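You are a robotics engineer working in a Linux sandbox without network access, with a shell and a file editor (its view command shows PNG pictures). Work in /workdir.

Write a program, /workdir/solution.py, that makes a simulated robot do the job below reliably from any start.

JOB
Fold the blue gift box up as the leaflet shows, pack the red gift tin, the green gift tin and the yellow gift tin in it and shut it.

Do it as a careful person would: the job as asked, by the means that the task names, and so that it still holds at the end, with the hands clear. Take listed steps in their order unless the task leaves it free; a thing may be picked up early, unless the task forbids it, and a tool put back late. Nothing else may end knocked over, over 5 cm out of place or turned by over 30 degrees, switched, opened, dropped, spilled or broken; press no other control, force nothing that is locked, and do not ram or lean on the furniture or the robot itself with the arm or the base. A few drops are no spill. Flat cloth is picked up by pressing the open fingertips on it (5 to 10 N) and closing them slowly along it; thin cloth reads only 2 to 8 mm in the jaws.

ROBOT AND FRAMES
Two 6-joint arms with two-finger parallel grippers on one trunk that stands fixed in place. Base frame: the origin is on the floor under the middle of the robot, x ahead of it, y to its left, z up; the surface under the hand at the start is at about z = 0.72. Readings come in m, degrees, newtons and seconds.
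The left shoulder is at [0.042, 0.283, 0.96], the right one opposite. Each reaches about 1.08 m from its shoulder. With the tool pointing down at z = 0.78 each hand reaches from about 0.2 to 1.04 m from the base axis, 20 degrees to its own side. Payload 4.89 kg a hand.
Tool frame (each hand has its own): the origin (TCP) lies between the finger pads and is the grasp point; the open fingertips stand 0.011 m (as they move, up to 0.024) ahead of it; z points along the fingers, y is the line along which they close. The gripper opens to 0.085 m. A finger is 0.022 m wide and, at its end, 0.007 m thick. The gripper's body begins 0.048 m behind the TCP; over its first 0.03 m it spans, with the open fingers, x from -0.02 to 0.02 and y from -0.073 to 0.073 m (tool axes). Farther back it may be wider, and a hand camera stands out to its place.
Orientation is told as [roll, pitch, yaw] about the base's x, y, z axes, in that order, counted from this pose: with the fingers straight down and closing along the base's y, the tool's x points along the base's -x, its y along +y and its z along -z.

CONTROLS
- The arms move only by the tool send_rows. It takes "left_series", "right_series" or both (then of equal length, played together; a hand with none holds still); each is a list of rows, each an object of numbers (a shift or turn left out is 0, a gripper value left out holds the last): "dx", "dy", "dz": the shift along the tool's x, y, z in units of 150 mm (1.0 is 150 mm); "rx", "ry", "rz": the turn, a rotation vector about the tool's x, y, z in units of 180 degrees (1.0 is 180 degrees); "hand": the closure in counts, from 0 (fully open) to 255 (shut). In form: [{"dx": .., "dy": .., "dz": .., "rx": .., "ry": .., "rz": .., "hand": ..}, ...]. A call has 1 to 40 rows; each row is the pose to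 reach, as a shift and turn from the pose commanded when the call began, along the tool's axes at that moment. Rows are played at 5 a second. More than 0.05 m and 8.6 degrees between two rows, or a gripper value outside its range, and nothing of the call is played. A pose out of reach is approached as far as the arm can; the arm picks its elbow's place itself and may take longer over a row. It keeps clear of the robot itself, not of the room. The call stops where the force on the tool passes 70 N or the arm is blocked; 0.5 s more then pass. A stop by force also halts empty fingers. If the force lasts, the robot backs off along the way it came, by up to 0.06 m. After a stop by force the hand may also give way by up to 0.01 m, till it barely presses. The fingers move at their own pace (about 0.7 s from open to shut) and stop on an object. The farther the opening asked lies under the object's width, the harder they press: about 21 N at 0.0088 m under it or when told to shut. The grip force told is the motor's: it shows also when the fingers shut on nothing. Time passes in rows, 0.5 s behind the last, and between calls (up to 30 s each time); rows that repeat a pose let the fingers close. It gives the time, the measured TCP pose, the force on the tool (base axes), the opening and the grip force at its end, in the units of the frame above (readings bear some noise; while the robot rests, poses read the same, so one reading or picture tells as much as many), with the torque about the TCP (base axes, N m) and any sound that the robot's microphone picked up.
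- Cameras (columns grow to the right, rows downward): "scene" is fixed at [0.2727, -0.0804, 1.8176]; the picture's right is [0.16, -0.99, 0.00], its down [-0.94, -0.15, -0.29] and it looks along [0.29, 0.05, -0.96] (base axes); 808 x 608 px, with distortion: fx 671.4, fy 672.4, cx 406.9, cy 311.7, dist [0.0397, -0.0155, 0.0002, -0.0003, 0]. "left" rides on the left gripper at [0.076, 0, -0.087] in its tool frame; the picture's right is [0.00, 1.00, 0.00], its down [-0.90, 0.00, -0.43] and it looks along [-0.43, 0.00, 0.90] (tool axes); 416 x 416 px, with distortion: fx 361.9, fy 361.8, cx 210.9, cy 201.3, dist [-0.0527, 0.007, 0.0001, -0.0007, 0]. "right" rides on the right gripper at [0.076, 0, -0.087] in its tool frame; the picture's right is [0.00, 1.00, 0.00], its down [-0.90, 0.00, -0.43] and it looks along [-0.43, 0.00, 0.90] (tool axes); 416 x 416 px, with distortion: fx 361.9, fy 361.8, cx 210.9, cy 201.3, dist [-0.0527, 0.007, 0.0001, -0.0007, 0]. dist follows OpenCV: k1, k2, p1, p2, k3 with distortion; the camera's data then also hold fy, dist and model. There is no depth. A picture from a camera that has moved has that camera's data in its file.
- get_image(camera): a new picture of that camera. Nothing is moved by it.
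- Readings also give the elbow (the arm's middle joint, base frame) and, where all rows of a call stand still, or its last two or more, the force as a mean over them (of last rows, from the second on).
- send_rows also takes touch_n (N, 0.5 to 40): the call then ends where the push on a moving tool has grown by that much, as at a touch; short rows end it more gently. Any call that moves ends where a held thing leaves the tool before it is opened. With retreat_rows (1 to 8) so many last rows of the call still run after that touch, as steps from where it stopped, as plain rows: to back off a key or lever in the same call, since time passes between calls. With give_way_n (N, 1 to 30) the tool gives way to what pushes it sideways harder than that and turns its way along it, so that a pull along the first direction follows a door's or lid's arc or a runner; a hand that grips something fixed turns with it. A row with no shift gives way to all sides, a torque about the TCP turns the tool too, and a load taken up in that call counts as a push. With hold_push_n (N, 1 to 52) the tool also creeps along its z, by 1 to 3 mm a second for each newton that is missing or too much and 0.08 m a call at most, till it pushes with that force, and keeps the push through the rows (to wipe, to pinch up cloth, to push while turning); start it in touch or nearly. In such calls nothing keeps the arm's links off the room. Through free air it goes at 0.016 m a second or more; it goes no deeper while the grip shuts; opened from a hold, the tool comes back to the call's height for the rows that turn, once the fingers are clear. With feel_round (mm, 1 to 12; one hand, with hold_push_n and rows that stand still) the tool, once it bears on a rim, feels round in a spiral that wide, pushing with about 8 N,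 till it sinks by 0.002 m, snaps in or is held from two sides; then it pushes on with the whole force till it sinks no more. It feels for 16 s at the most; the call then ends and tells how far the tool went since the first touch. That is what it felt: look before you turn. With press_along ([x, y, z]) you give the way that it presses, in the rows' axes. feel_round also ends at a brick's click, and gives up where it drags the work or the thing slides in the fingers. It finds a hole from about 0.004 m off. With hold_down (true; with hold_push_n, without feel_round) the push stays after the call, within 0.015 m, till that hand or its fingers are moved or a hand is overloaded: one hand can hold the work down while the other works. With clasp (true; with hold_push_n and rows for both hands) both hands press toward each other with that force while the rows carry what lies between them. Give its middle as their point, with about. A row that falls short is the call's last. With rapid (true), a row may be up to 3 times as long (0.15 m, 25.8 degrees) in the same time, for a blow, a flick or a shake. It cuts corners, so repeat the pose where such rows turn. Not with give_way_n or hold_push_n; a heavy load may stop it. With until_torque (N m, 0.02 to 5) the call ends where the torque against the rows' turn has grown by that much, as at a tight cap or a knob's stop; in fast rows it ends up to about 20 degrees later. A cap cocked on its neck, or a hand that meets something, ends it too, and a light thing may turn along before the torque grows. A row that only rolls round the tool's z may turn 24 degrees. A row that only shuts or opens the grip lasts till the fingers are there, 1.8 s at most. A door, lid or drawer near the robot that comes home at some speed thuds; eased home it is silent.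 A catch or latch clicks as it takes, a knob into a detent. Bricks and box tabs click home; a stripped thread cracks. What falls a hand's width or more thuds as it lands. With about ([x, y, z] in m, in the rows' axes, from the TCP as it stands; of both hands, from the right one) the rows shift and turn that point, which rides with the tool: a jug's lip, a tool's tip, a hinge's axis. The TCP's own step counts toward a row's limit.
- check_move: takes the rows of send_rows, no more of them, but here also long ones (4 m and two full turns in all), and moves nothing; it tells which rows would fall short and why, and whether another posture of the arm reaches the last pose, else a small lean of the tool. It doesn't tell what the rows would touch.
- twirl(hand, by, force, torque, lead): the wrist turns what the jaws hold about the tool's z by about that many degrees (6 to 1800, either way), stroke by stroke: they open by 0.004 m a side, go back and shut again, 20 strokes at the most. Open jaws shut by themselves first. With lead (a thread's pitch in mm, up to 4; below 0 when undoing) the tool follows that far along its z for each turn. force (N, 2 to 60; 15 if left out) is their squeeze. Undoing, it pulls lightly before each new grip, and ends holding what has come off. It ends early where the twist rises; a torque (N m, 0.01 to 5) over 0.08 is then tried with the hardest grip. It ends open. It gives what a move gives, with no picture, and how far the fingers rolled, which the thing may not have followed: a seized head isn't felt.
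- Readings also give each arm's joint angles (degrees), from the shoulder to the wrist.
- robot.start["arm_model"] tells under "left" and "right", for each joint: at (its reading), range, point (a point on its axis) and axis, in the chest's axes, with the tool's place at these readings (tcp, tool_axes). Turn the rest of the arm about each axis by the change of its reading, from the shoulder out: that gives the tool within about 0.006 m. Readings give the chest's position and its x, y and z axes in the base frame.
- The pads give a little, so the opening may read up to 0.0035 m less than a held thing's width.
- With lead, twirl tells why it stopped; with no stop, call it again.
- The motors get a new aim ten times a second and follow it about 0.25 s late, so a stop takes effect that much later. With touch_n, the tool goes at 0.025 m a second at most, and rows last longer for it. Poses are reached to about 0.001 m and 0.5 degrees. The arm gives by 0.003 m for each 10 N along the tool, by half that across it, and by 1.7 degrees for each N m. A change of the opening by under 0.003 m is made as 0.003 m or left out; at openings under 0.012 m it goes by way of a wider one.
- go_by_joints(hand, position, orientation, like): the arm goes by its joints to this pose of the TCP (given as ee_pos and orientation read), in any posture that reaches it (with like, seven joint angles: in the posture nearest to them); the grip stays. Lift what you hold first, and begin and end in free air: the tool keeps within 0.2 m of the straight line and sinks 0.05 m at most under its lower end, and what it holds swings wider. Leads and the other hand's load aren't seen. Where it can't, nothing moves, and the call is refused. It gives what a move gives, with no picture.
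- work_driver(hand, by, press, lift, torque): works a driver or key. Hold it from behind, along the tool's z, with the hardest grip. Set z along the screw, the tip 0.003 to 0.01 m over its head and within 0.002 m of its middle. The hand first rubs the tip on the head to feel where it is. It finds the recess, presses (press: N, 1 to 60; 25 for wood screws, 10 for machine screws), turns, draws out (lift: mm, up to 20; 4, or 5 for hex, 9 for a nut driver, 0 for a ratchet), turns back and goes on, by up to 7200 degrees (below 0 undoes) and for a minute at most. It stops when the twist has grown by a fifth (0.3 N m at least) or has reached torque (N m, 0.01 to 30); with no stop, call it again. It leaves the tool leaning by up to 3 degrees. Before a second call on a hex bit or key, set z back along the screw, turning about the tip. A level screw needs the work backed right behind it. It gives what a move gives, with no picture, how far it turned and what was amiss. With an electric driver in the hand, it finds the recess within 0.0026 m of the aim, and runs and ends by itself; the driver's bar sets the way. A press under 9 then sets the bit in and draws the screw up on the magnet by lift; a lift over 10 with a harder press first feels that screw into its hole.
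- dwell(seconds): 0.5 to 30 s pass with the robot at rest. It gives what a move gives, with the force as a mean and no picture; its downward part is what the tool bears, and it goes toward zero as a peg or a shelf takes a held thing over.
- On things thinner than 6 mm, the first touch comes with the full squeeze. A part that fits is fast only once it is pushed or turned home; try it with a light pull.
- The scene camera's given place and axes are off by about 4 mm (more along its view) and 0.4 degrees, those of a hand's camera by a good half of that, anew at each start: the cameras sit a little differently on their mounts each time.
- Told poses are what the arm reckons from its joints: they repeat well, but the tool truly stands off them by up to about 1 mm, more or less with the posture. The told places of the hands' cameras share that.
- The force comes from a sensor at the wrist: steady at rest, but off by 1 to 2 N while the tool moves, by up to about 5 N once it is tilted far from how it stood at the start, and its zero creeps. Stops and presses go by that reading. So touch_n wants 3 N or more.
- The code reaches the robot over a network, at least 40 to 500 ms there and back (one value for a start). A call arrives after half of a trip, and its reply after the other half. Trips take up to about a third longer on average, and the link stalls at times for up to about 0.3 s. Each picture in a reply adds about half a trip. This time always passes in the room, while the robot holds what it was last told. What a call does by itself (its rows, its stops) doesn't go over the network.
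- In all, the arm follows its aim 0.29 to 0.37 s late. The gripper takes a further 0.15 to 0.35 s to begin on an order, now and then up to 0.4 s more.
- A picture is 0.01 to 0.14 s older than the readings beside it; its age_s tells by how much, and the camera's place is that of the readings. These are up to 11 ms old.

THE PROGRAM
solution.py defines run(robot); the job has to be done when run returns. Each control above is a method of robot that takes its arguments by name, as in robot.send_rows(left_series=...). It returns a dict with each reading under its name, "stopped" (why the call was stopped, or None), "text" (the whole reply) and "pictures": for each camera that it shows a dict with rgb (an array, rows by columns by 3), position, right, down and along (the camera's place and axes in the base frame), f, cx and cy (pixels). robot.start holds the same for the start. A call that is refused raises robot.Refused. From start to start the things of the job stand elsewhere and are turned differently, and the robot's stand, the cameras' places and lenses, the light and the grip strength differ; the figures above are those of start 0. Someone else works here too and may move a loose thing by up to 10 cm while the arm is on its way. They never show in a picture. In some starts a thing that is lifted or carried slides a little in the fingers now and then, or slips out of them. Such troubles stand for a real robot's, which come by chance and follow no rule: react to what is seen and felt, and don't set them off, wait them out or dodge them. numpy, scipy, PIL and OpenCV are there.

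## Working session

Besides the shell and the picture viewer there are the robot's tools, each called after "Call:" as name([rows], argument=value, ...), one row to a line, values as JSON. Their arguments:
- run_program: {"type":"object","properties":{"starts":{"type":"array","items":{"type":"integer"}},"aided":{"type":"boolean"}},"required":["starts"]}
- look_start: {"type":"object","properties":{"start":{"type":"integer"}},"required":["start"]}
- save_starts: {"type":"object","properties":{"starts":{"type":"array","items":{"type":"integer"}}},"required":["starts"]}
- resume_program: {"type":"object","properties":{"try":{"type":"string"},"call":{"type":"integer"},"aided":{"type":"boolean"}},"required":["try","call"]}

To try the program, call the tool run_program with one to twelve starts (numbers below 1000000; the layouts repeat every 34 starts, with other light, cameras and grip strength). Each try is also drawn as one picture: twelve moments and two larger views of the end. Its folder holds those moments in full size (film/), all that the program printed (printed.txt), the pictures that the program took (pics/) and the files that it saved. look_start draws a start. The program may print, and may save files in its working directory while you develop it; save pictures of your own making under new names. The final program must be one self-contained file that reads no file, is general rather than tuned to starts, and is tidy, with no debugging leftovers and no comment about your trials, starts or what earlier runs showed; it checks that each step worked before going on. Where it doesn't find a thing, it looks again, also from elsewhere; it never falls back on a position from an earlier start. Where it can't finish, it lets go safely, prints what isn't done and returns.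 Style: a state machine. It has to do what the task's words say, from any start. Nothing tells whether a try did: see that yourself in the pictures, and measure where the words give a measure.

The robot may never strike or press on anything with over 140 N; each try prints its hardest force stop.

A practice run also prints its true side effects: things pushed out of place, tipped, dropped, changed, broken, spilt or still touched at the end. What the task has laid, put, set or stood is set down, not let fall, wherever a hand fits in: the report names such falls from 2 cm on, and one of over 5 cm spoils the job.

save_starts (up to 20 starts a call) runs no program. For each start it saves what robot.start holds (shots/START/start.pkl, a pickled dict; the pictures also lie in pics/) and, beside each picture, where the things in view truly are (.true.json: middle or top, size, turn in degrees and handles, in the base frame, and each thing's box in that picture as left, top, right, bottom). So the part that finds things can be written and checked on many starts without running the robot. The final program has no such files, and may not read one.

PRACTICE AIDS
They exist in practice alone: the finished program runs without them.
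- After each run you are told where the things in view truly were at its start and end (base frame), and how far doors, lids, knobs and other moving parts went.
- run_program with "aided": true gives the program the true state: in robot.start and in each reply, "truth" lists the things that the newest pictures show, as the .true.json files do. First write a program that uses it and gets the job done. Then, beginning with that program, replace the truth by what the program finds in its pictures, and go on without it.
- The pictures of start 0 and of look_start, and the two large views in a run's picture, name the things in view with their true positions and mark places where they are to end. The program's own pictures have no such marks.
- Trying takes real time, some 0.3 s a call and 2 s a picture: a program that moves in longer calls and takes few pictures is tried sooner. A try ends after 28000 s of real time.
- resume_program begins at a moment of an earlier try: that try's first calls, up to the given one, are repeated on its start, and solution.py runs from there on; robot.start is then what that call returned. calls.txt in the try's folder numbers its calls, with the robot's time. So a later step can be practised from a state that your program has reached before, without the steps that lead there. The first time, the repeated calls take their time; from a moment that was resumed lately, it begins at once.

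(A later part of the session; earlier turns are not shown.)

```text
truly, at the end (base frame, m): blue gift box middle [0.595, 0.001, 0.721], turned -90.0 degrees; blue gift box right wall top middle [0.596, -0.113, 0.773], turned to 88.1 degrees (shut 90.0, open 0.0); blue gift box left wall top middle [0.595, 0.115, 0.773], turned to 93.5 degrees (shut 90.0, open 0.0); blue gift box right front ear middle [0.559, -0.113, 0.746], turned to 89.6 degrees (shut 90.0, open 0.0); blue gift box left front ear middle [0.558, 0.115, 0.746], turned to 89.6 degrees (shut 90.0, open 0.0); blue gift box right lid wing middle [0.593, -0.106, 0.751], turned to 91.1 degrees (shut 90.0, open 0.0); blue gift box left lid wing middle [0.593, 0.109, 0.751], turned to 88.8 degrees (shut 90.0, open 0.0); blue gift box right outer wall middle [0.596, -0.115, 0.747], turned to 89.5 degrees (shut 90.0, open 0.0); blue gift box right inner wall middle [0.596, -0.11, 0.748], turned to 91.1 degrees (shut 90.0, open 0.0); blue gift box left outer wall middle [0.595, 0.117, 0.747], turned to 89.5 degrees (shut 90.0, open 0.0); blue gift box left inner wall middle [0.595, 0.112, 0.747], turned to 85.7 degrees (shut 90.0, open 0.0); blue gift box lid middle [0.596, 0.001, 0.771], turned to 90.9 degrees (shut 90.0, open 0.0); blue gift box front wall middle [0.529, 0.001, 0.747], turned to 89.2 degrees (shut 90.0, open 0.0); blue gift box tuck flap middle [0.531, 0.001, 0.746], turned to 88.6 degrees (shut 90.0, open 0.0); blue gift box back wall middle [0.661, 0.001, 0.747], turned to 90.9 degrees (shut 90.0, open 0.0)
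truly, parts that move: blue gift box left inner wall turns from 90 (shut) to 0 (open) degrees: -0 at the start, -1.7 to 124.4 on the way, 85.7 at the end; blue gift box left wall top turns from 90 (shut) to 0 (open) degrees: -0 at the start, -0 to 94.9 on the way, 93.5 at the end; blue gift box left front ear turns from 90 (shut) to 0 (open) degrees: 0 at the start, -71.9 to 140.3 on the way, 89.6 at the end; blue gift box left outer wall turns from 90 (shut) to 0 (open) degrees: -0 at the start, -0 to 90.5 on the way, 89.5 at the end; blue gift box right front ear turns from 90 (shut) to 0 (open) degrees: -0 at the start, -71.9 to 153.6 on the way, 89.6 at the end; blue gift box right inner wall turns from 90 (shut) to 0 (open) degrees: -0 at the start, -0.2 to 137.2 on the way, 91.1 at the end; blue gift box right wall top turns from 90 (shut) to 0 (open) degrees: -0 at the start, -0 to 95.6 on the way, 88.1 at the end; blue gift box right outer wall turns from 90 (shut) to 0 (open) degrees: -0 at the start, -0.1 to 91.5 on the way, 89.5 at the end
shut ['red', 'green', 'yellow']

start 119: the program ran to its end; ended at 669 s after 239 calls; force stops 0; side effects: none; picture: runs/034_start119/film.png
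truly, at the start (base frame, m): blue gift box middle [0.621, 0.07, 0.721], turned -84.0 degrees; red gift tin middle [0.573, -0.383, 0.731], turned -55.0 degrees; blue gift box inside top [0.625, 0.071, 0.722], turned -84.0 degrees; green gift tin middle [0.687, -0.215, 0.731], turned 40.0 degrees; yellow gift tin middle [0.502, 0.418, 0.731], turned -43.0 degrees; blue gift box left inner wall middle [0.599, 0.267, 0.721], turned to 0.0 degrees (shut 90.0, open 0.0); blue gift box left back ear middle [0.695, 0.222, 0.721], turned to 0.0 degrees (shut 90.0, open 0.0); blue gift box left wall top middle [0.602, 0.239, 0.721], turned to 0.0 degrees (shut 90.0, open 0.0); blue gift box left lid wing middle [0.792, 0.217, 0.721], turned to 0.0 degrees (shut 90.0, open 0.0); blue gift box left outer wall middle [0.605, 0.211, 0.721], turned to 0.0 degrees (shut 90.0, open 0.0); blue gift box left front ear middle [0.515, 0.202, 0.721], turned to -0.0 degrees (shut 90.0, open 0.0); leaflet middle [0.934, -0.314, 0.844], turned -93.0 degrees; blue gift box back wall middle [0.712, 0.08, 0.721], turned to -0.0 degrees (shut 90.0, open 0.0); blue gift box lid middle [0.803, 0.091, 0.721], turned to 0.0 degrees (shut 90.0, open 0.0); blue gift box right inner wall middle [0.643, -0.127, 0.721], turned to 0.0 degrees (shut 90.0, open 0.0); blue gift box right wall top middle [0.64, -0.099, 0.721], turned to 0.0 degrees (shut 90.0, open 0.0)
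truly, at the end (base frame, m): blue gift box right wall top middle [0.5, -0.115, 0.773], turned to 84.5 degrees (shut 90.0, open 0.0); blue gift box left wall top middle [0.498, 0.113, 0.773], turned to 94.6 degrees (shut 90.0, open 0.0); blue gift box right front ear middle [0.463, -0.115, 0.746], turned to 89.6 degrees (shut 90.0, open 0.0); blue gift box left front ear middle [0.461, 0.112, 0.746], turned to 89.6 degrees (shut 90.0, open 0.0); blue gift box left lid wing middle [0.496, 0.107, 0.751], turned to 88.8 degrees (shut 90.0, open 0.0); blue gift box right lid wing middle [0.498, -0.109, 0.751], turned to 89.1 degrees (shut 90.0, open 0.0); blue gift box left outer wall middle [0.498, 0.115, 0.747], turned to 89.5 degrees (shut 90.0, open 0.0); blue gift box right outer wall middle [0.5, -0.117, 0.747], turned to 89.5 degrees (shut 90.0, open 0.0); blue gift box right inner wall middle [0.5, -0.112, 0.748], turned to 94.7 degrees (shut 90.0, open 0.0); blue gift box left inner wall middle [0.498, 0.11, 0.747], turned to 84.6 degrees (shut 90.0, open 0.0); blue gift box lid middle [0.5, -0.001, 0.771], turned to 90.9 degrees (shut 90.0, open 0.0); blue gift box front wall middle [0.433, -0.002, 0.747], turned to 89.2 degrees (shut 90.0, open 0.0); blue gift box tuck flap middle [0.435, -0.002, 0.746], turned to 88.6 degrees (shut 90.0, open 0.0); blue gift box back wall middle [0.565, -0.001, 0.747], turned to 90.9 degrees (shut 90.0, open 0.0)
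truly, parts that move: blue gift box left inner wall turns from 90 (shut) to 0 (open) degrees: 0 at the start, -5.5 to 107.6 on the way, 84.6 at the end; blue gift box left back ear turns from 90 (shut) to 0 (open) degrees: 0 at the start, -23.4 to 148.2 on the way, 89.6 at the end; blue gift box left wall top turns from 90 (shut) to 0 (open) degrees: 0 at the start, 0 to 95.6 on the way, 94.6 at the end; blue gift box left lid wing turns from 90 (shut) to 0 (open) degrees: 0 at the start, 0 to 167.5 on the way, 88.8 at the end; blue gift box left outer wall turns from 90 (shut) to 0 (open) degrees: 0 at the start, 0 to 90.2 on the way, 89.5 at the end; blue gift box left front ear turns from 90 (shut) to 0 (open) degrees: -0 at the start, -71.8 to 142.6 on the way, 89.6 at the end; blue gift box back wall turns from 90 (shut) to 0 (open) degrees: -0 at the start, -1.1 to 153.8 on the way, 90.9 at the end; blue gift box lid turns from 90 (shut) to 0 (open) degrees: 0 at the start, -75.7 to 90.9 on the way, 90.9 at the end
shut ['red', 'green', 'yellow']

start 125: the program ran to its end; ended at 635 s after 231 calls; force stops 0; side effects: none; picture: runs/034_start125/film.png
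truly, at the start (base frame, m): blue gift box middle [0.675, -0.124, 0.721], turned -67.0 degrees; red gift tin middle [0.616, -0.458, 0.731], turned 23.0 degrees; blue gift box inside top [0.679, -0.123, 0.722], turned -67.0 degrees; green gift tin middle [0.778, -0.401, 0.731], turned -97.0 degrees; yellow gift tin middle [0.588, 0.25, 0.731], turned 41.0 degrees; blue gift box left inner wall middle [0.597, 0.058, 0.721], turned to 0.0 degrees (shut 90.0, open 0.0); blue gift box left wall top middle [0.608, 0.032, 0.721], turned to 0.0 degrees (shut 90.0, open 0.0); blue gift box right front ear middle [0.648, -0.291, 0.721], turned to -0.0 degrees (shut 90.0, open 0.0); blue gift box left outer wall middle [0.62, 0.006, 0.721], turned to 0.0 degrees (shut 90.0, open 0.0); blue gift box left front ear middle [0.536, -0.029, 0.721], turned to -0.0 degrees (shut 90.0, open 0.0); blue gift box left back ear middle [0.702, 0.043, 0.721], turned to 0.0 degrees (shut 90.0, open 0.0); blue gift box right inner wall middle [0.754, -0.306, 0.721], turned to 0.0 degrees (shut 90.0, open 0.0); blue gift box right wall top middle [0.743, -0.281, 0.721], turned to 0.0 degrees (shut 90.0, open 0.0); blue gift box right outer wall middle [0.731, -0.255, 0.721], turned to 0.0 degrees (shut 90.0, open 0.0); blue gift box left lid wing middle [0.797, 0.066, 0.721], turned to 0.0 degrees (shut 90.0, open 0.0); blue gift box front wall middle [0.591, -0.16, 0.721], turned to 0.0 degrees (shut 90.0, open 0.0)
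truly, at the end (base frame, m): blue gift box middle [0.546, 0.001, 0.721], turned -90.0 degrees; blue gift box left wall top middle [0.546, 0.115, 0.773], turned to 93.9 degrees (shut 90.0, open 0.0); blue gift box right wall top middle [0.547, -0.113, 0.773], turned to 91.7 degrees (shut 90.0, open 0.0); blue gift box left front ear middle [0.509, 0.115, 0.746], turned to 89.6 degrees (shut 90.0, open 0.0); blue gift box right front ear middle [0.51, -0.113, 0.746], turned to 89.6 degrees (shut 90.0, open 0.0); blue gift box left lid wing middle [0.543, 0.109, 0.751], turned to 88.8 degrees (shut 90.0, open 0.0); blue gift box right lid wing middle [0.544, -0.107, 0.751], turned to 89.5 degrees (shut 90.0, open 0.0); blue gift box left outer wall middle [0.546, 0.117, 0.747], turned to 89.5 degrees (shut 90.0, open 0.0); blue gift box right outer wall middle [0.547, -0.115, 0.747], turned to 89.5 degrees (shut 90.0, open 0.0); blue gift box left inner wall middle [0.546, 0.112, 0.747], turned to 85.3 degrees (shut 90.0, open 0.0); blue gift box right inner wall middle [0.547, -0.11, 0.747], turned to 87.5 degrees (shut 90.0, open 0.0); blue gift box lid middle [0.546, 0.001, 0.771], turned to 90.5 degrees (shut 90.0, open 0.0); blue gift box front wall middle [0.48, 0.001, 0.747], turned to 89.1 degrees (shut 90.0, open 0.0); blue gift box tuck flap middle [0.482, 0.001, 0.746], turned to 89.0 degrees (shut 90.0, open 0.0); blue gift box back wall middle [0.612, 0.001, 0.747], turned to 91.3 degrees (shut 90.0, open 0.0)
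truly, parts that move: blue gift box left inner wall turns from 90 (shut) to 0 (open) degrees: 0 at the start, -0.7 to 126.8 on the way, 85.3 at the end; blue gift box left wall top turns from 90 (shut) to 0 (open) degrees: 0 at the start, 0 to 95.4 on the way, 93.9 at the end; blue gift box right front ear turns from 90 (shut) to 0 (open) degrees: -0 at the start, -71.2 to 152 on the way, 89.6 at the end; blue gift box left outer wall turns from 90 (shut) to 0 (open) degrees: 0 at the start, 0 to 90.5 on the way, 89.5 at the end; blue gift box left front ear turns from 90 (shut) to 0 (open) degrees: -0 at the start, -71.2 to 143.6 on the way, 89.6 at the end; blue gift box left back ear turns from 90 (shut) to 0 (open) degrees: 0 at the start, -22.6 to 146.6 on the way, 89.6 at the end; blue gift box right inner wall turns from 90 (shut) to 0 (open) degrees: 0 at the start, -0.2 to 138.7 on the way, 87.5 at the end; blue gift box right wall top turns from 90 (shut) to 0 (open) degrees: 0 at the start, 0 to 95.4 on the way, 91.7 at the end
shut ['red', 'green', 'yellow']

start 126: the program ran to its end; ended at 681 s after 242 calls; force stops 0; side effects: none; picture: runs/034_start126/film.png
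truly, at the start (base frame, m): blue gift box middle [0.707, -0.136, 0.721], turned -90.0 degrees; red gift tin middle [0.678, -0.33, 0.733], turned -171.0 degrees; blue gift box inside top [0.711, -0.136, 0.722], turned -90.0 degrees; green gift tin middle [0.951, -0.482, 0.731], turned 57.0 degrees; yellow gift tin middle [0.797, 0.245, 0.731], turned 170.0 degrees; blue gift box left front ear middle [0.618, 0.008, 0.721], turned to 0.0 degrees (shut 90.0, open 0.0); blue gift box left inner wall middle [0.709, 0.062, 0.721], turned to -0.0 degrees (shut 90.0, open 0.0); blue gift box left wall top middle [0.708, 0.034, 0.721], turned to -0.0 degrees (shut 90.0, open 0.0); blue gift box left outer wall middle [0.708, 0.006, 0.721], turned to 0.0 degrees (shut 90.0, open 0.0); blue gift box right front ear middle [0.615, -0.278, 0.721], turned to 0.0 degrees (shut 90.0, open 0.0); blue gift box front wall middle [0.615, -0.135, 0.721], turned to 0.0 degrees (shut 90.0, open 0.0); blue gift box right inner wall middle [0.705, -0.334, 0.721], turned to 0.0 degrees (shut 90.0, open 0.0); blue gift box right wall top middle [0.705, -0.306, 0.721], turned to 0.0 degrees (shut 90.0, open 0.0); blue gift box right outer wall middle [0.706, -0.278, 0.721], turned to -0.0 degrees (shut 90.0, open 0.0); blue gift box left back ear middle [0.799, 0.006, 0.721], turned to 0.0 degrees (shut 90.0, open 0.0)
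truly, at the end (base frame, m): blue gift box inside top [0.699, 0.0, 0.722], turned -90.0 degrees; blue gift box right wall top middle [0.695, -0.114, 0.773], turned to 87.4 degrees (shut 90.0, open 0.0); blue gift box left wall top middle [0.696, 0.114, 0.773], turned to 94.1 degrees (shut 90.0, open 0.0); blue gift box right lid wing middle [0.692, -0.107, 0.751], turned to 90.4 degrees (shut 90.0, open 0.0); blue gift box left lid wing middle [0.693, 0.108, 0.751], turned to 89.3 degrees (shut 90.0, open 0.0); blue gift box right outer wall middle [0.695, -0.116, 0.747], turned to 89.5 degrees (shut 90.0, open 0.0); blue gift box left outer wall middle [0.696, 0.116, 0.747], turned to 89.5 degrees (shut 90.0, open 0.0); blue gift box right inner wall middle [0.695, -0.111, 0.748], turned to 91.8 degrees (shut 90.0, open 0.0); blue gift box left inner wall middle [0.696, 0.111, 0.747], turned to 85.1 degrees (shut 90.0, open 0.0); blue gift box lid middle [0.696, 0.0, 0.771], turned to 90.9 degrees (shut 90.0, open 0.0); blue gift box front wall middle [0.629, 0.0, 0.747], turned to 89.2 degrees (shut 90.0, open 0.0); blue gift box tuck flap middle [0.631, 0.0, 0.746], turned to 88.6 degrees (shut 90.0, open 0.0); blue gift box back wall middle [0.761, 0.0, 0.747], turned to 90.9 degrees (shut 90.0, open 0.0)
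truly, parts that move: blue gift box left front ear turns from 90 (shut) to 0 (open) degrees: 0 at the start, -70.6 to 140.7 on the way, 89.6 at the end; blue gift box left inner wall turns from 90 (shut) to 0 (open) degrees: -0 at the start, -1.7 to 126.6 on the way, 85.1 at the end; blue gift box left wall top turns from 90 (shut) to 0 (open) degrees: -0 at the start, -0 to 95.2 on the way, 94.1 at the end; blue gift box left outer wall turns from 90 (shut) to 0 (open) degrees: 0 at the start, 0 to 90.5 on the way, 89.5 at the end; blue gift box right front ear turns from 90 (shut) to 0 (open) degrees: 0 at the start, -70.6 to 153 on the way, 89.6 at the end; blue gift box front wall turns from 90 (shut) to 0 (open) degrees: 0 at the start, 0 to 162.4 on the way, 89.2 at the end; blue gift box right inner wall turns from 90 (shut) to 0 (open) degrees: 0 at the start, -0.2 to 138.5 on the way, 91.8 at the end; blue gift box right wall top turns from 90 (shut) to 0 (open) degrees: 0 at the start, 0 to 94.5 on the way, 87.4 at the end
shut ['red', 'green', 'yellow']

start 128: the program ran to its end; ended at 647 s after 230 calls; force stops 0; side effects: none; picture: runs/034_start128/film.png
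truly, at the start (base frame, m): blue gift box middle [0.69, 0.03, 0.721], turned -81.0 degrees; red gift tin middle [0.645, -0.253, 0.731], turned -28.0 degrees; blue gift box inside top [0.694, 0.031, 0.722], turned -81.0 degrees; green gift tin middle [0.781, -0.359, 0.731], turned -174.0 degrees; yellow gift tin middle [0.742, 0.357, 0.731], turned -77.0 degrees; blue gift box left front ear middle [0.579, 0.158, 0.721], turned to -0.0 degrees (shut 90.0, open 0.0); blue gift box left wall top middle [0.665, 0.199, 0.721], turned to 0.0 degrees (shut 90.0, open 0.0); blue gift box left inner wall middle [0.66, 0.226, 0.721], turned to 0.0 degrees (shut 90.0, open 0.0); blue gift box left outer wall middle [0.669, 0.171, 0.721], turned to 0.0 degrees (shut 90.0, open 0.0); blue gift box front wall middle [0.6, 0.016, 0.721], turned to 0.0 degrees (shut 90.0, open 0.0); blue gift box left back ear middle [0.758, 0.185, 0.721], turned to 0.0 degrees (shut 90.0, open 0.0); blue gift box right front ear middle [0.622, -0.124, 0.721], turned to -0.0 degrees (shut 90.0, open 0.0); blue gift box right inner wall middle [0.72, -0.166, 0.721], turned to 0.0 degrees (shut 90.0, open 0.0); blue gift box right wall top middle [0.716, -0.138, 0.721], turned to 0.0 degrees (shut 90.0, open 0.0); blue gift box right outer wall middle [0.712, -0.11, 0.721], turned to 0.0 degrees (shut 90.0, open 0.0); blue gift box back wall middle [0.781, 0.044, 0.721], turned to -0.0 degrees (shut 90.0, open 0.0)
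truly, at the end (base frame, m): blue gift box right wall top middle [0.594, -0.113, 0.773], turned to 89.5 degrees (shut 90.0, open 0.0); blue gift box left wall top middle [0.592, 0.114, 0.773], turned to 93.8 degrees (shut 90.0, open 0.0); blue gift box right lid wing middle [0.592, -0.107, 0.751], turned to 88.8 degrees (shut 90.0, open 0.0); blue gift box left lid wing middle [0.59, 0.108, 0.751], turned to 88.8 degrees (shut 90.0, open 0.0); blue gift box right outer wall middle [0.594, -0.115, 0.747], turned to 89.5 degrees (shut 90.0, open 0.0); blue gift box left outer wall middle [0.592, 0.117, 0.747], turned to 89.5 degrees (shut 90.0, open 0.0); blue gift box right inner wall middle [0.594, -0.11, 0.747], turned to 89.7 degrees (shut 90.0, open 0.0); blue gift box left inner wall middle [0.592, 0.111, 0.747], turned to 85.4 degrees (shut 90.0, open 0.0); blue gift box lid middle [0.594, 0.001, 0.771], turned to 90.9 degrees (shut 90.0, open 0.0); blue gift box front wall middle [0.527, 0.0, 0.747], turned to 89.2 degrees (shut 90.0, open 0.0); blue gift box tuck flap middle [0.529, 0.0, 0.746], turned to 88.6 degrees (shut 90.0, open 0.0); blue gift box back wall middle [0.659, 0.001, 0.747], turned to 90.9 degrees (shut 90.0, open 0.0)
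truly, parts that move: blue gift box left front ear turns from 90 (shut) to 0 (open) degrees: -0 at the start, -70.6 to 142 on the way, 89.6 at the end; blue gift box left wall top turns from 90 (shut) to 0 (open) degrees: 0 at the start, 0 to 95.2 on the way, 93.8 at the end; blue gift box left inner wall turns from 90 (shut) to 0 (open) degrees: 0 at the start, -0.9 to 122.4 on the way, 85.4 at the end; blue gift box left outer wall turns from 90 (shut) to 0 (open) degrees: 0 at the start, 0 to 90.4 on the way, 89.5 at the end; blue gift box front wall turns from 90 (shut) to 0 (open) degrees: 0 at the start, 0 to 162.5 on the way, 89.2 at the end; blue gift box left back ear turns from 90 (shut) to 0 (open) degrees: 0 at the start, -22 to 146.6 on the way, 89.6 at the end; blue gift box right front ear turns from 90 (shut) to 0 (open) degrees: -0 at the start, -70.6 to 142.9 on the way, 89.6 at the end; blue gift box right inner wall turns from 90 (shut) to 0 (open) degrees: 0 at the start, -0.5 to 136.3 on the way, 89.7 at the end
shut ['red', 'green', 'yellow']

start 132: the program ran to its end; ended at 740 s after 260 calls; force stops 1, the hardest at 70 N; side effects: none; picture: runs/034_start132/film.png
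truly, at the start (base frame, m): blue gift box middle [0.7, 0.001, 0.721], turned 2.0 degrees; red gift tin middle [0.615, -0.357, 0.731], turned -23.0 degrees; blue gift box inside top [0.699, 0.005, 0.722], turned 2.0 degrees; green gift tin middle [0.776, -0.444, 0.731], turned 65.0 degrees; yellow gift tin middle [0.535, 0.361, 0.731], turned -90.0 degrees; blue gift box left lid wing middle [0.567, 0.184, 0.721], turned to 0.0 degrees (shut 90.0, open 0.0); blue gift box left back ear middle [0.554, 0.088, 0.721], turned to 0.0 degrees (shut 90.0, open 0.0); blue gift box lid middle [0.694, 0.184, 0.721], turned to 0.0 degrees (shut 90.0, open 0.0); blue gift box left wall top middle [0.529, -0.004, 0.721], turned to 0.0 degrees (shut 90.0, open 0.0); blue gift box left outer wall middle [0.558, -0.003, 0.721], turned to 0.0 degrees (shut 90.0, open 0.0); blue gift box left inner wall middle [0.501, -0.005, 0.721], turned to 0.0 degrees (shut 90.0, open 0.0); blue gift box back wall middle [0.697, 0.093, 0.721], turned to -0.0 degrees (shut 90.0, open 0.0); blue gift box tuck flap middle [0.691, 0.272, 0.721], turned to 0.0 degrees (shut 90.0, open 0.0); blue gift box left front ear middle [0.56, -0.093, 0.721], turned to -0.0 degrees (shut 90.0, open 0.0); blue gift box right lid wing middle [0.821, 0.191, 0.721], turned to 0.0 degrees (shut 90.0, open 0.0); blue gift box front wall middle [0.702, -0.09, 0.721], turned to 0.0 degrees (shut 90.0, open 0.0)
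truly, at the end (base frame, m): blue gift box right wall top middle [0.548, -0.112, 0.773], turned to 79.7 degrees (shut 90.0, open 0.0); blue gift box left wall top middle [0.549, 0.115, 0.773], turned to 94.4 degrees (shut 90.0, open 0.0); blue gift box left front ear middle [0.512, 0.115, 0.746], turned to 89.6 degrees (shut 90.0, open 0.0); blue gift box right lid wing middle [0.546, -0.106, 0.751], turned to 89.1 degrees (shut 90.0, open 0.0); blue gift box left lid wing middle [0.546, 0.109, 0.751], turned to 90.7 degrees (shut 90.0, open 0.0); blue gift box right outer wall middle [0.548, -0.115, 0.747], turned to 89.6 degrees (shut 90.0, open 0.0); blue gift box left outer wall middle [0.549, 0.117, 0.747], turned to 89.5 degrees (shut 90.0, open 0.0); blue gift box right inner wall middle [0.548, -0.109, 0.748], turned to 99.4 degrees (shut 90.0, open 0.0); blue gift box left inner wall middle [0.549, 0.112, 0.747], turned to 84.8 degrees (shut 90.0, open 0.0); blue gift box lid middle [0.549, 0.001, 0.771], turned to 90.9 degrees (shut 90.0, open 0.0); blue gift box front wall middle [0.482, 0.002, 0.747], turned to 89.3 degrees (shut 90.0, open 0.0); blue gift box tuck flap middle [0.484, 0.002, 0.746], turned to 88.6 degrees (shut 90.0, open 0.0); blue gift box back wall middle [0.614, 0.001, 0.747], turned to 91.0 degrees (shut 90.0, open 0.0)
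truly, parts that move: blue gift box left lid wing turns from 90 (shut) to 0 (open) degrees: 0 at the start, 0 to 172 on the way, 90.7 at the end; blue gift box left back ear turns from 90 (shut) to 0 (open) degrees: 0 at the start, -23.6 to 137.8 on the way, 89.6 at the end; blue gift box lid turns from 90 (shut) to 0 (open) degrees: 0 at the start, -76.6 to 90.9 on the way, 90.9 at the end; blue gift box left wall top turns from 90 (shut) to 0 (open) degrees: 0 at the start, 0 to 95.6 on the way, 94.4 at the end; blue gift box left outer wall turns from 90 (shut) to 0 (open) degrees: 0 at the start, 0 to 90.1 on the way, 89.5 at the end; blue gift box left inner wall turns from 90 (shut) to 0 (open) degrees: 0 at the start, -0.8 to 106.8 on the way, 84.8 at the end; blue gift box back wall turns from 90 (shut) to 0 (open) degrees: -0 at the start, -1 to 154.1 on the way, 91 at the end; blue gift box tuck flap turns from 90 (shut) to 0 (open) degrees: 0 at the start, 0 to 137.6 on the way, 88.6 at the end
shut ['red', 'green', 'yellow']

start 134: the program ran to its end; ended at 776 s after 247 calls; force stops 0; side effects: none; picture: runs/034_start134/film.png
truly, at the start (base frame, m): blue gift box middle [0.77, 0.118, 0.721], turned 149.0 degrees; red gift tin middle [0.708, -0.267, 0.731], turned 153.0 degrees; blue gift box inside top [0.768, 0.114, 0.722], turned 149.0 degrees; green gift tin middle [0.813, -0.389, 0.731], turned 178.0 degrees; yellow gift tin middle [0.872, 0.363, 0.731], turned 32.0 degrees; blue gift box right outer wall middle [0.648, 0.19, 0.721], turned to 0.0 degrees (shut 90.0, open 0.0); blue gift box right wall top middle [0.624, 0.205, 0.721], turned to 0.0 degrees (shut 90.0, open 0.0); blue gift box right inner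 wall middle [0.6, 0.219, 0.721], turned to 0.0 degrees (shut 90.0, open 0.0); blue gift box right front ear middle [0.694, 0.268, 0.721], turned to -0.0 degrees (shut 90.0, open 0.0); blue gift box right back ear middle [0.601, 0.113, 0.721], turned to 0.0 degrees (shut 90.0, open 0.0); blue gift box front wall middle [0.817, 0.197, 0.721], turned to 0.0 degrees (shut 90.0, open 0.0); blue gift box tuck flap middle [0.632, -0.115, 0.721], turned to -0.0 degrees (shut 90.0, open 0.0); blue gift box back wall middle [0.723, 0.039, 0.721], turned to -0.0 degrees (shut 90.0, open 0.0); blue gift box left lid wing middle [0.784, -0.107, 0.721], turned to 0.0 degrees (shut 90.0, open 0.0); blue gift box right lid wing middle [0.566, 0.022, 0.721], turned to 0.0 degrees (shut 90.0, open 0.0); blue gift box lid middle [0.677, -0.039, 0.721], turned to 0.0 degrees (shut 90.0, open 0.0)
truly, at the end (base frame, m): blue gift box inside top [0.703, 0.0, 0.722], turned -91.0 degrees; blue gift box right wall top middle [0.698, -0.114, 0.774], turned to 78.8 degrees (shut 90.0, open 0.0); blue gift box left wall top middle [0.701, 0.114, 0.773], turned to 95.4 degrees (shut 90.0, open 0.0); blue gift box left front ear middle [0.664, 0.114, 0.746], turned to 89.6 degrees (shut 90.0, open 0.0); blue gift box right lid wing middle [0.695, -0.107, 0.751], turned to 90.7 degrees (shut 90.0, open 0.0); blue gift box left lid wing middle [0.698, 0.108, 0.751], turned to 88.8 degrees (shut 90.0, open 0.0); blue gift box right outer wall middle [0.698, -0.116, 0.747], turned to 89.6 degrees (shut 90.0, open 0.0); blue gift box right inner wall middle [0.698, -0.111, 0.748], turned to 100.3 degrees (shut 90.0, open 0.0); blue gift box left outer wall middle [0.701, 0.116, 0.747], turned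 to 89.5 degrees (shut 90.0, open 0.0); blue gift box left inner wall middle [0.701, 0.111, 0.747], turned to 83.7 degrees (shut 90.0, open 0.0); blue gift box lid middle [0.699, 0.0, 0.771], turned to 90.6 degrees (shut 90.0, open 0.0); blue gift box front wall middle [0.633, 0.001, 0.747], turned to 89.2 degrees (shut 90.0, open 0.0); blue gift box tuck flap middle [0.635, 0.001, 0.746], turned to 89.0 degrees (shut 90.0, open 0.0); blue gift box back wall middle [0.765, -0.001, 0.747], turned to 91.2 degrees (shut 90.0, open 0.0)
truly, parts that move: blue gift box right outer wall turns from 90 (shut) to 0 (open) degrees: 0 at the start, -0.1 to 90.9 on the way, 89.6 at the end; blue gift box right wall top turns from 90 (shut) to 0 (open) degrees: 0 at the start, 0 to 95.5 on the way, 78.8 at the end; blue gift box right inner wall turns from 90 (shut) to 0 (open) degrees: 0 at the start, -0.2 to 132.6 on the way, 100.3 at the end; blue gift box right front ear turns from 90 (shut) to 0 (open) degrees: -0 at the start, -64.8 to 138.9 on the way, 89.6 at the end; blue gift box right back ear turns from 90 (shut) to 0 (open) degrees: 0 at the start, -21.6 to 150.7 on the way, 89.6 at the end; blue gift box front wall turns from 90 (shut) to 0 (open) degrees: 0 at the start, 0 to 161 on the way, 89.2 at the end; blue gift box tuck flap turns from 90 (shut) to 0 (open) degrees: -0 at the start, -0 to 138.2 on the way, 89 at the end; blue gift box back wall turns from 90 (shut) to 0 (open) degrees: -0 at the start, -1.1 to 152.5 on the way, 91.2 at the end
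shut ['red', 'green', 'yellow']
```

```bash
cd /workdir/dev; mkdir -p old/v34; cp p?_*.py old/v34/; cd ../runs; for d in 034_start*; do echo "== ${d#034_start}: $(grep '^>' $d/log.txt | awk '{print $2}' | uniq -c | awk '{printf "%s%s ", substr($2,1,6), ($1>1?"*"$1:"")}' | sed 's/fold_/f/g')"; grep -E "^[a-z_]+:|backing" $d/log.txt | cut -c1-170; done; cat 034_start*/log.txt | grep -E "^    #" | grep -v "heard: click" | awk '{$1="";$3="";print}' | sed 's/row [0-9]*//' | cut -c1-110 | sort | uniq -c | sort -rn | head -20
```

```text
== 102: survey clear_*2 slide calibr raise_*2 fb ff fe slide fe*2 fs*3 slide fs*2 pack*7 fw*2 ff*2 shut 
pack: a move was stopped: stopped in row 12 (left hand): the held thing left the tool; the commanded pose is now the measured one
== 105: survey clear_*3 slide*4 calibr raise_*2 fb ff slide ff fe slide fe*2 fs*3 slide fs*2 pack*6 fw*2 ff*2 shut 
== 109: survey clear_*4 slide*2 calibr raise_*2 fb ff fe*2 fs*3 slide fs*2 pack*6 fw*2 ff*2 shut 
== 114: survey clear_*3 slide calibr raise_*2 fb ff fe*2 fs*3 slide fs*2 pack*6 fw*2 ff*2 shut 
== 115: survey clear_ slide*4 calibr raise_*2 fb ff slide ff fe slide fe*2 fs*3 slide fs*2 pack*7 fw*2 ff*2 shut 
pack: the jaws missed the tin
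== 116: survey clear_*3 slide calibr raise_*2 fb ff fe slide fe*2 fs*3 slide*2 fs*2 pack*6 fw*2 ff*2 shut 
slide: a move was stopped: stopped in row 22 (left hand): the force on the tool passed its limit at 70 N (the readings are from after the stop); the commanded pose is now
== 119: survey clear_*2 slide calibr raise_*2 fb ff fe slide fe*2 fs*3 slide fs*2 pack*6 fw*2 ff*2 shut 
== 125: survey clear_*2 slide calibr raise_*2 fb ff fe slide fe*2 fs*3 slide fs*2 pack*6 fw*2 ff*2 shut 
== 126: survey clear_*3 slide calibr raise_*2 fb ff fe*2 fs*3 slide fs*2 pack*6 fw*2 ff*2 shut 
== 128: survey clear_*2 slide calibr raise_*2 fb ff fe slide fe*2 fs*3 slide fs*2 pack*6 fw*2 ff*2 shut 
== 132: survey clear_ slide*4 calibr raise_*2 fb ff fe*3 fs*3 slide fs*2 pack*6 fw*2 ff*2 shut*2 
fold_ears: a move was stopped: stopped in row 15 (right hand): the force on the tool passed its limit at 70 N (the readings are from after the stop); the commanded pose i
== 134: survey clear_*2 slide*4 calibr raise_*2 fb ff fe*2 fs*3 slide fs*2 pack*6 fw*2 ff*2 shut 
     17  let_go  stopped in  (right hand): the held thing left the tool
     11  roll_side  stopped in  (left hand): the held thing left the tool
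      5  roll_side  stopped in  (right hand): the held thing left the tool
      2  shut_lid  stopped in  (right hand): the held thing left the tool
      1  slide  stopped in  (left hand): the force on the tool passed its limit at 70 N (the readings are from after t
      1  raise_back  stopped in  (right hand): the held thing left the tool
      1  fold_ear  stopped in  (right hand): the force on the tool passed its limit at 70 N (the readings are from aft
      1  carry  stopped in  (left hand): the held thing left the tool
```

```bash
cd /workdir/runs; grep -H "MISS" 034_start*/log.txt | sed 's/034_start//; s/.log.txt: */ /; s/follow [0-9]*s//; s/err.*| MISS/MISS/' | grep -v "survey" | cut -c1-90 | awk '{printf "%s; ", $0} END {print ""}' | sed 's/  sup [0-9]*\/[0-9]* MISS//g' | cut -c1-2500; grep -hE "^  L[0-9]+ (red|green|yellow)" 034_start*/log.txt | grep -c "err None"
```

```text
102 L10 lid-10 x+11; 102 L11 lid-8 x+8; 102 L13 rfe-10; 102 L15 rw-8; 102 L16 lfe-18; 102 L27 flap+18; 105 L16 x+9; 105 L17 x+7; 105 L19 rt-9 rfe-14; 105 L22 lfe-18 lbe-14; 109 L15 lid-10 x+10; 109 L17 rfe-10; 109 L20 lfe-18; 114 L12 x+8; 114 L14 rfe-18 rbe-14; 114 L17 rt+14 lfe-10 ri-14; 114 L18 rt+14 ri-14; 114 L21 rt+14 ri-14; 114 L23 rt+14 ri-14; 114 L26 rt+14 ri-14; 114 L27 rw+10 rt+14 ri-14; 114 L28 rt+14 ri-14; 115 L12 x+8; 115 L13 x+7; 115 L15 rfe-10; 115 L18 lfe-18; 116 L12 lid-9 x+9; 116 L13 lid-10 x+8; 116 L15 rfe-10; 116 L19 lfe-18; 119 L10 lid-10 x+10; 119 L11 lid-9 x+7; 119 L13 rfe-10; 119 L16 rt+10 lfe-18 ri-10; 119 L17 rt+10 ri-10; 119 L20 rt+10 ri-10; 119 L22 rt+10 ri-10; 119 L25 rt+10 ri-10; 119 L26 rt+10 ri-10; 119 L27 rt+10 ri-10; 125 L10 x+8; 125 L11 x+6; 125 L13 rfe-14; 125 L16 lfe-18; 126 L11 lbe+10; 126 L12 x+9; 126 L14 rfe-10; 126 L17 lfe-18; 128 L10 x+10; 128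 L11 x+7; 128 L13 rfe-14 rbe-14; 128 L16 lfe-18; 132 L11 lid-9 x+10; 132 L12 rfe+34; 132 L14 rbe-14; 132 L17 rt+14 ri-14; 132 L18 rt+14 ri-14; 132 L20 rt+14 ri-14; 132 L22 rt+14 ri-14; 132 L25 rt+14 ri-14; 132 L26 rt+14 ri-14; 132 L27 rt+14 ri-14; 132 L29 rt+14 ri-14; 134 L13 lid-10 x+10; 134 L15 rfe-18 rbe-10; 134 L18 rt+15 lfe-10 ri-15; 134 L19 rt+15 ri-15; 134 L22 rt+15 ri-15; 134 L24 rt+15 ri-15; 134 L26 rt+15 ri-15; 134 L27 rt+15 ri-15; 134 L28 rt+15 ri-15; 
11
```

```bash
cd /workdir/dev; wc -l p*.py; ls; ls ../runs | tail -20
```

```text
  195 p1_motion.py
  113 p2_model.py
  335 p3_fold.py
  277 p4_eyes.py
  432 p5_job.py
 1352 total
build.sh
cam.py
crop.py
drv.py
e1.py
e2.py
e3.py
e4.py
e5.py
e6.py
ed.py
lib0.py
mont.py
old
p1_motion.py
p2_model.py
p3_fold.py
p4_eyes.py
p5_job.py
ref.npy
res.py
sim.py
snaps.py
st_back.pkl
st_ears.pkl
st_flap.pkl
st_folded.pkl
st_pressed.pkl
st_roll.pkl
t1.py
t2.py
t3.py
t4.py
t5.py
t6.py
t7.py
t8.py
t9.py
v1.py
v2.py
v3.py
v4.py
v5.py
v6.py
v7.py
vlib.py
x0.py
x1.py
x2.py
x3.py
xa.py
028_start92
028_start95
028_start99
029_start51
030_start76
031_start76
032_start95
033_start95
034_start102
034_start105
034_start109
034_start114
034_start115
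034_start116
034_start119
034_start125
034_start126
034_start128
034_start132
034_start134
```

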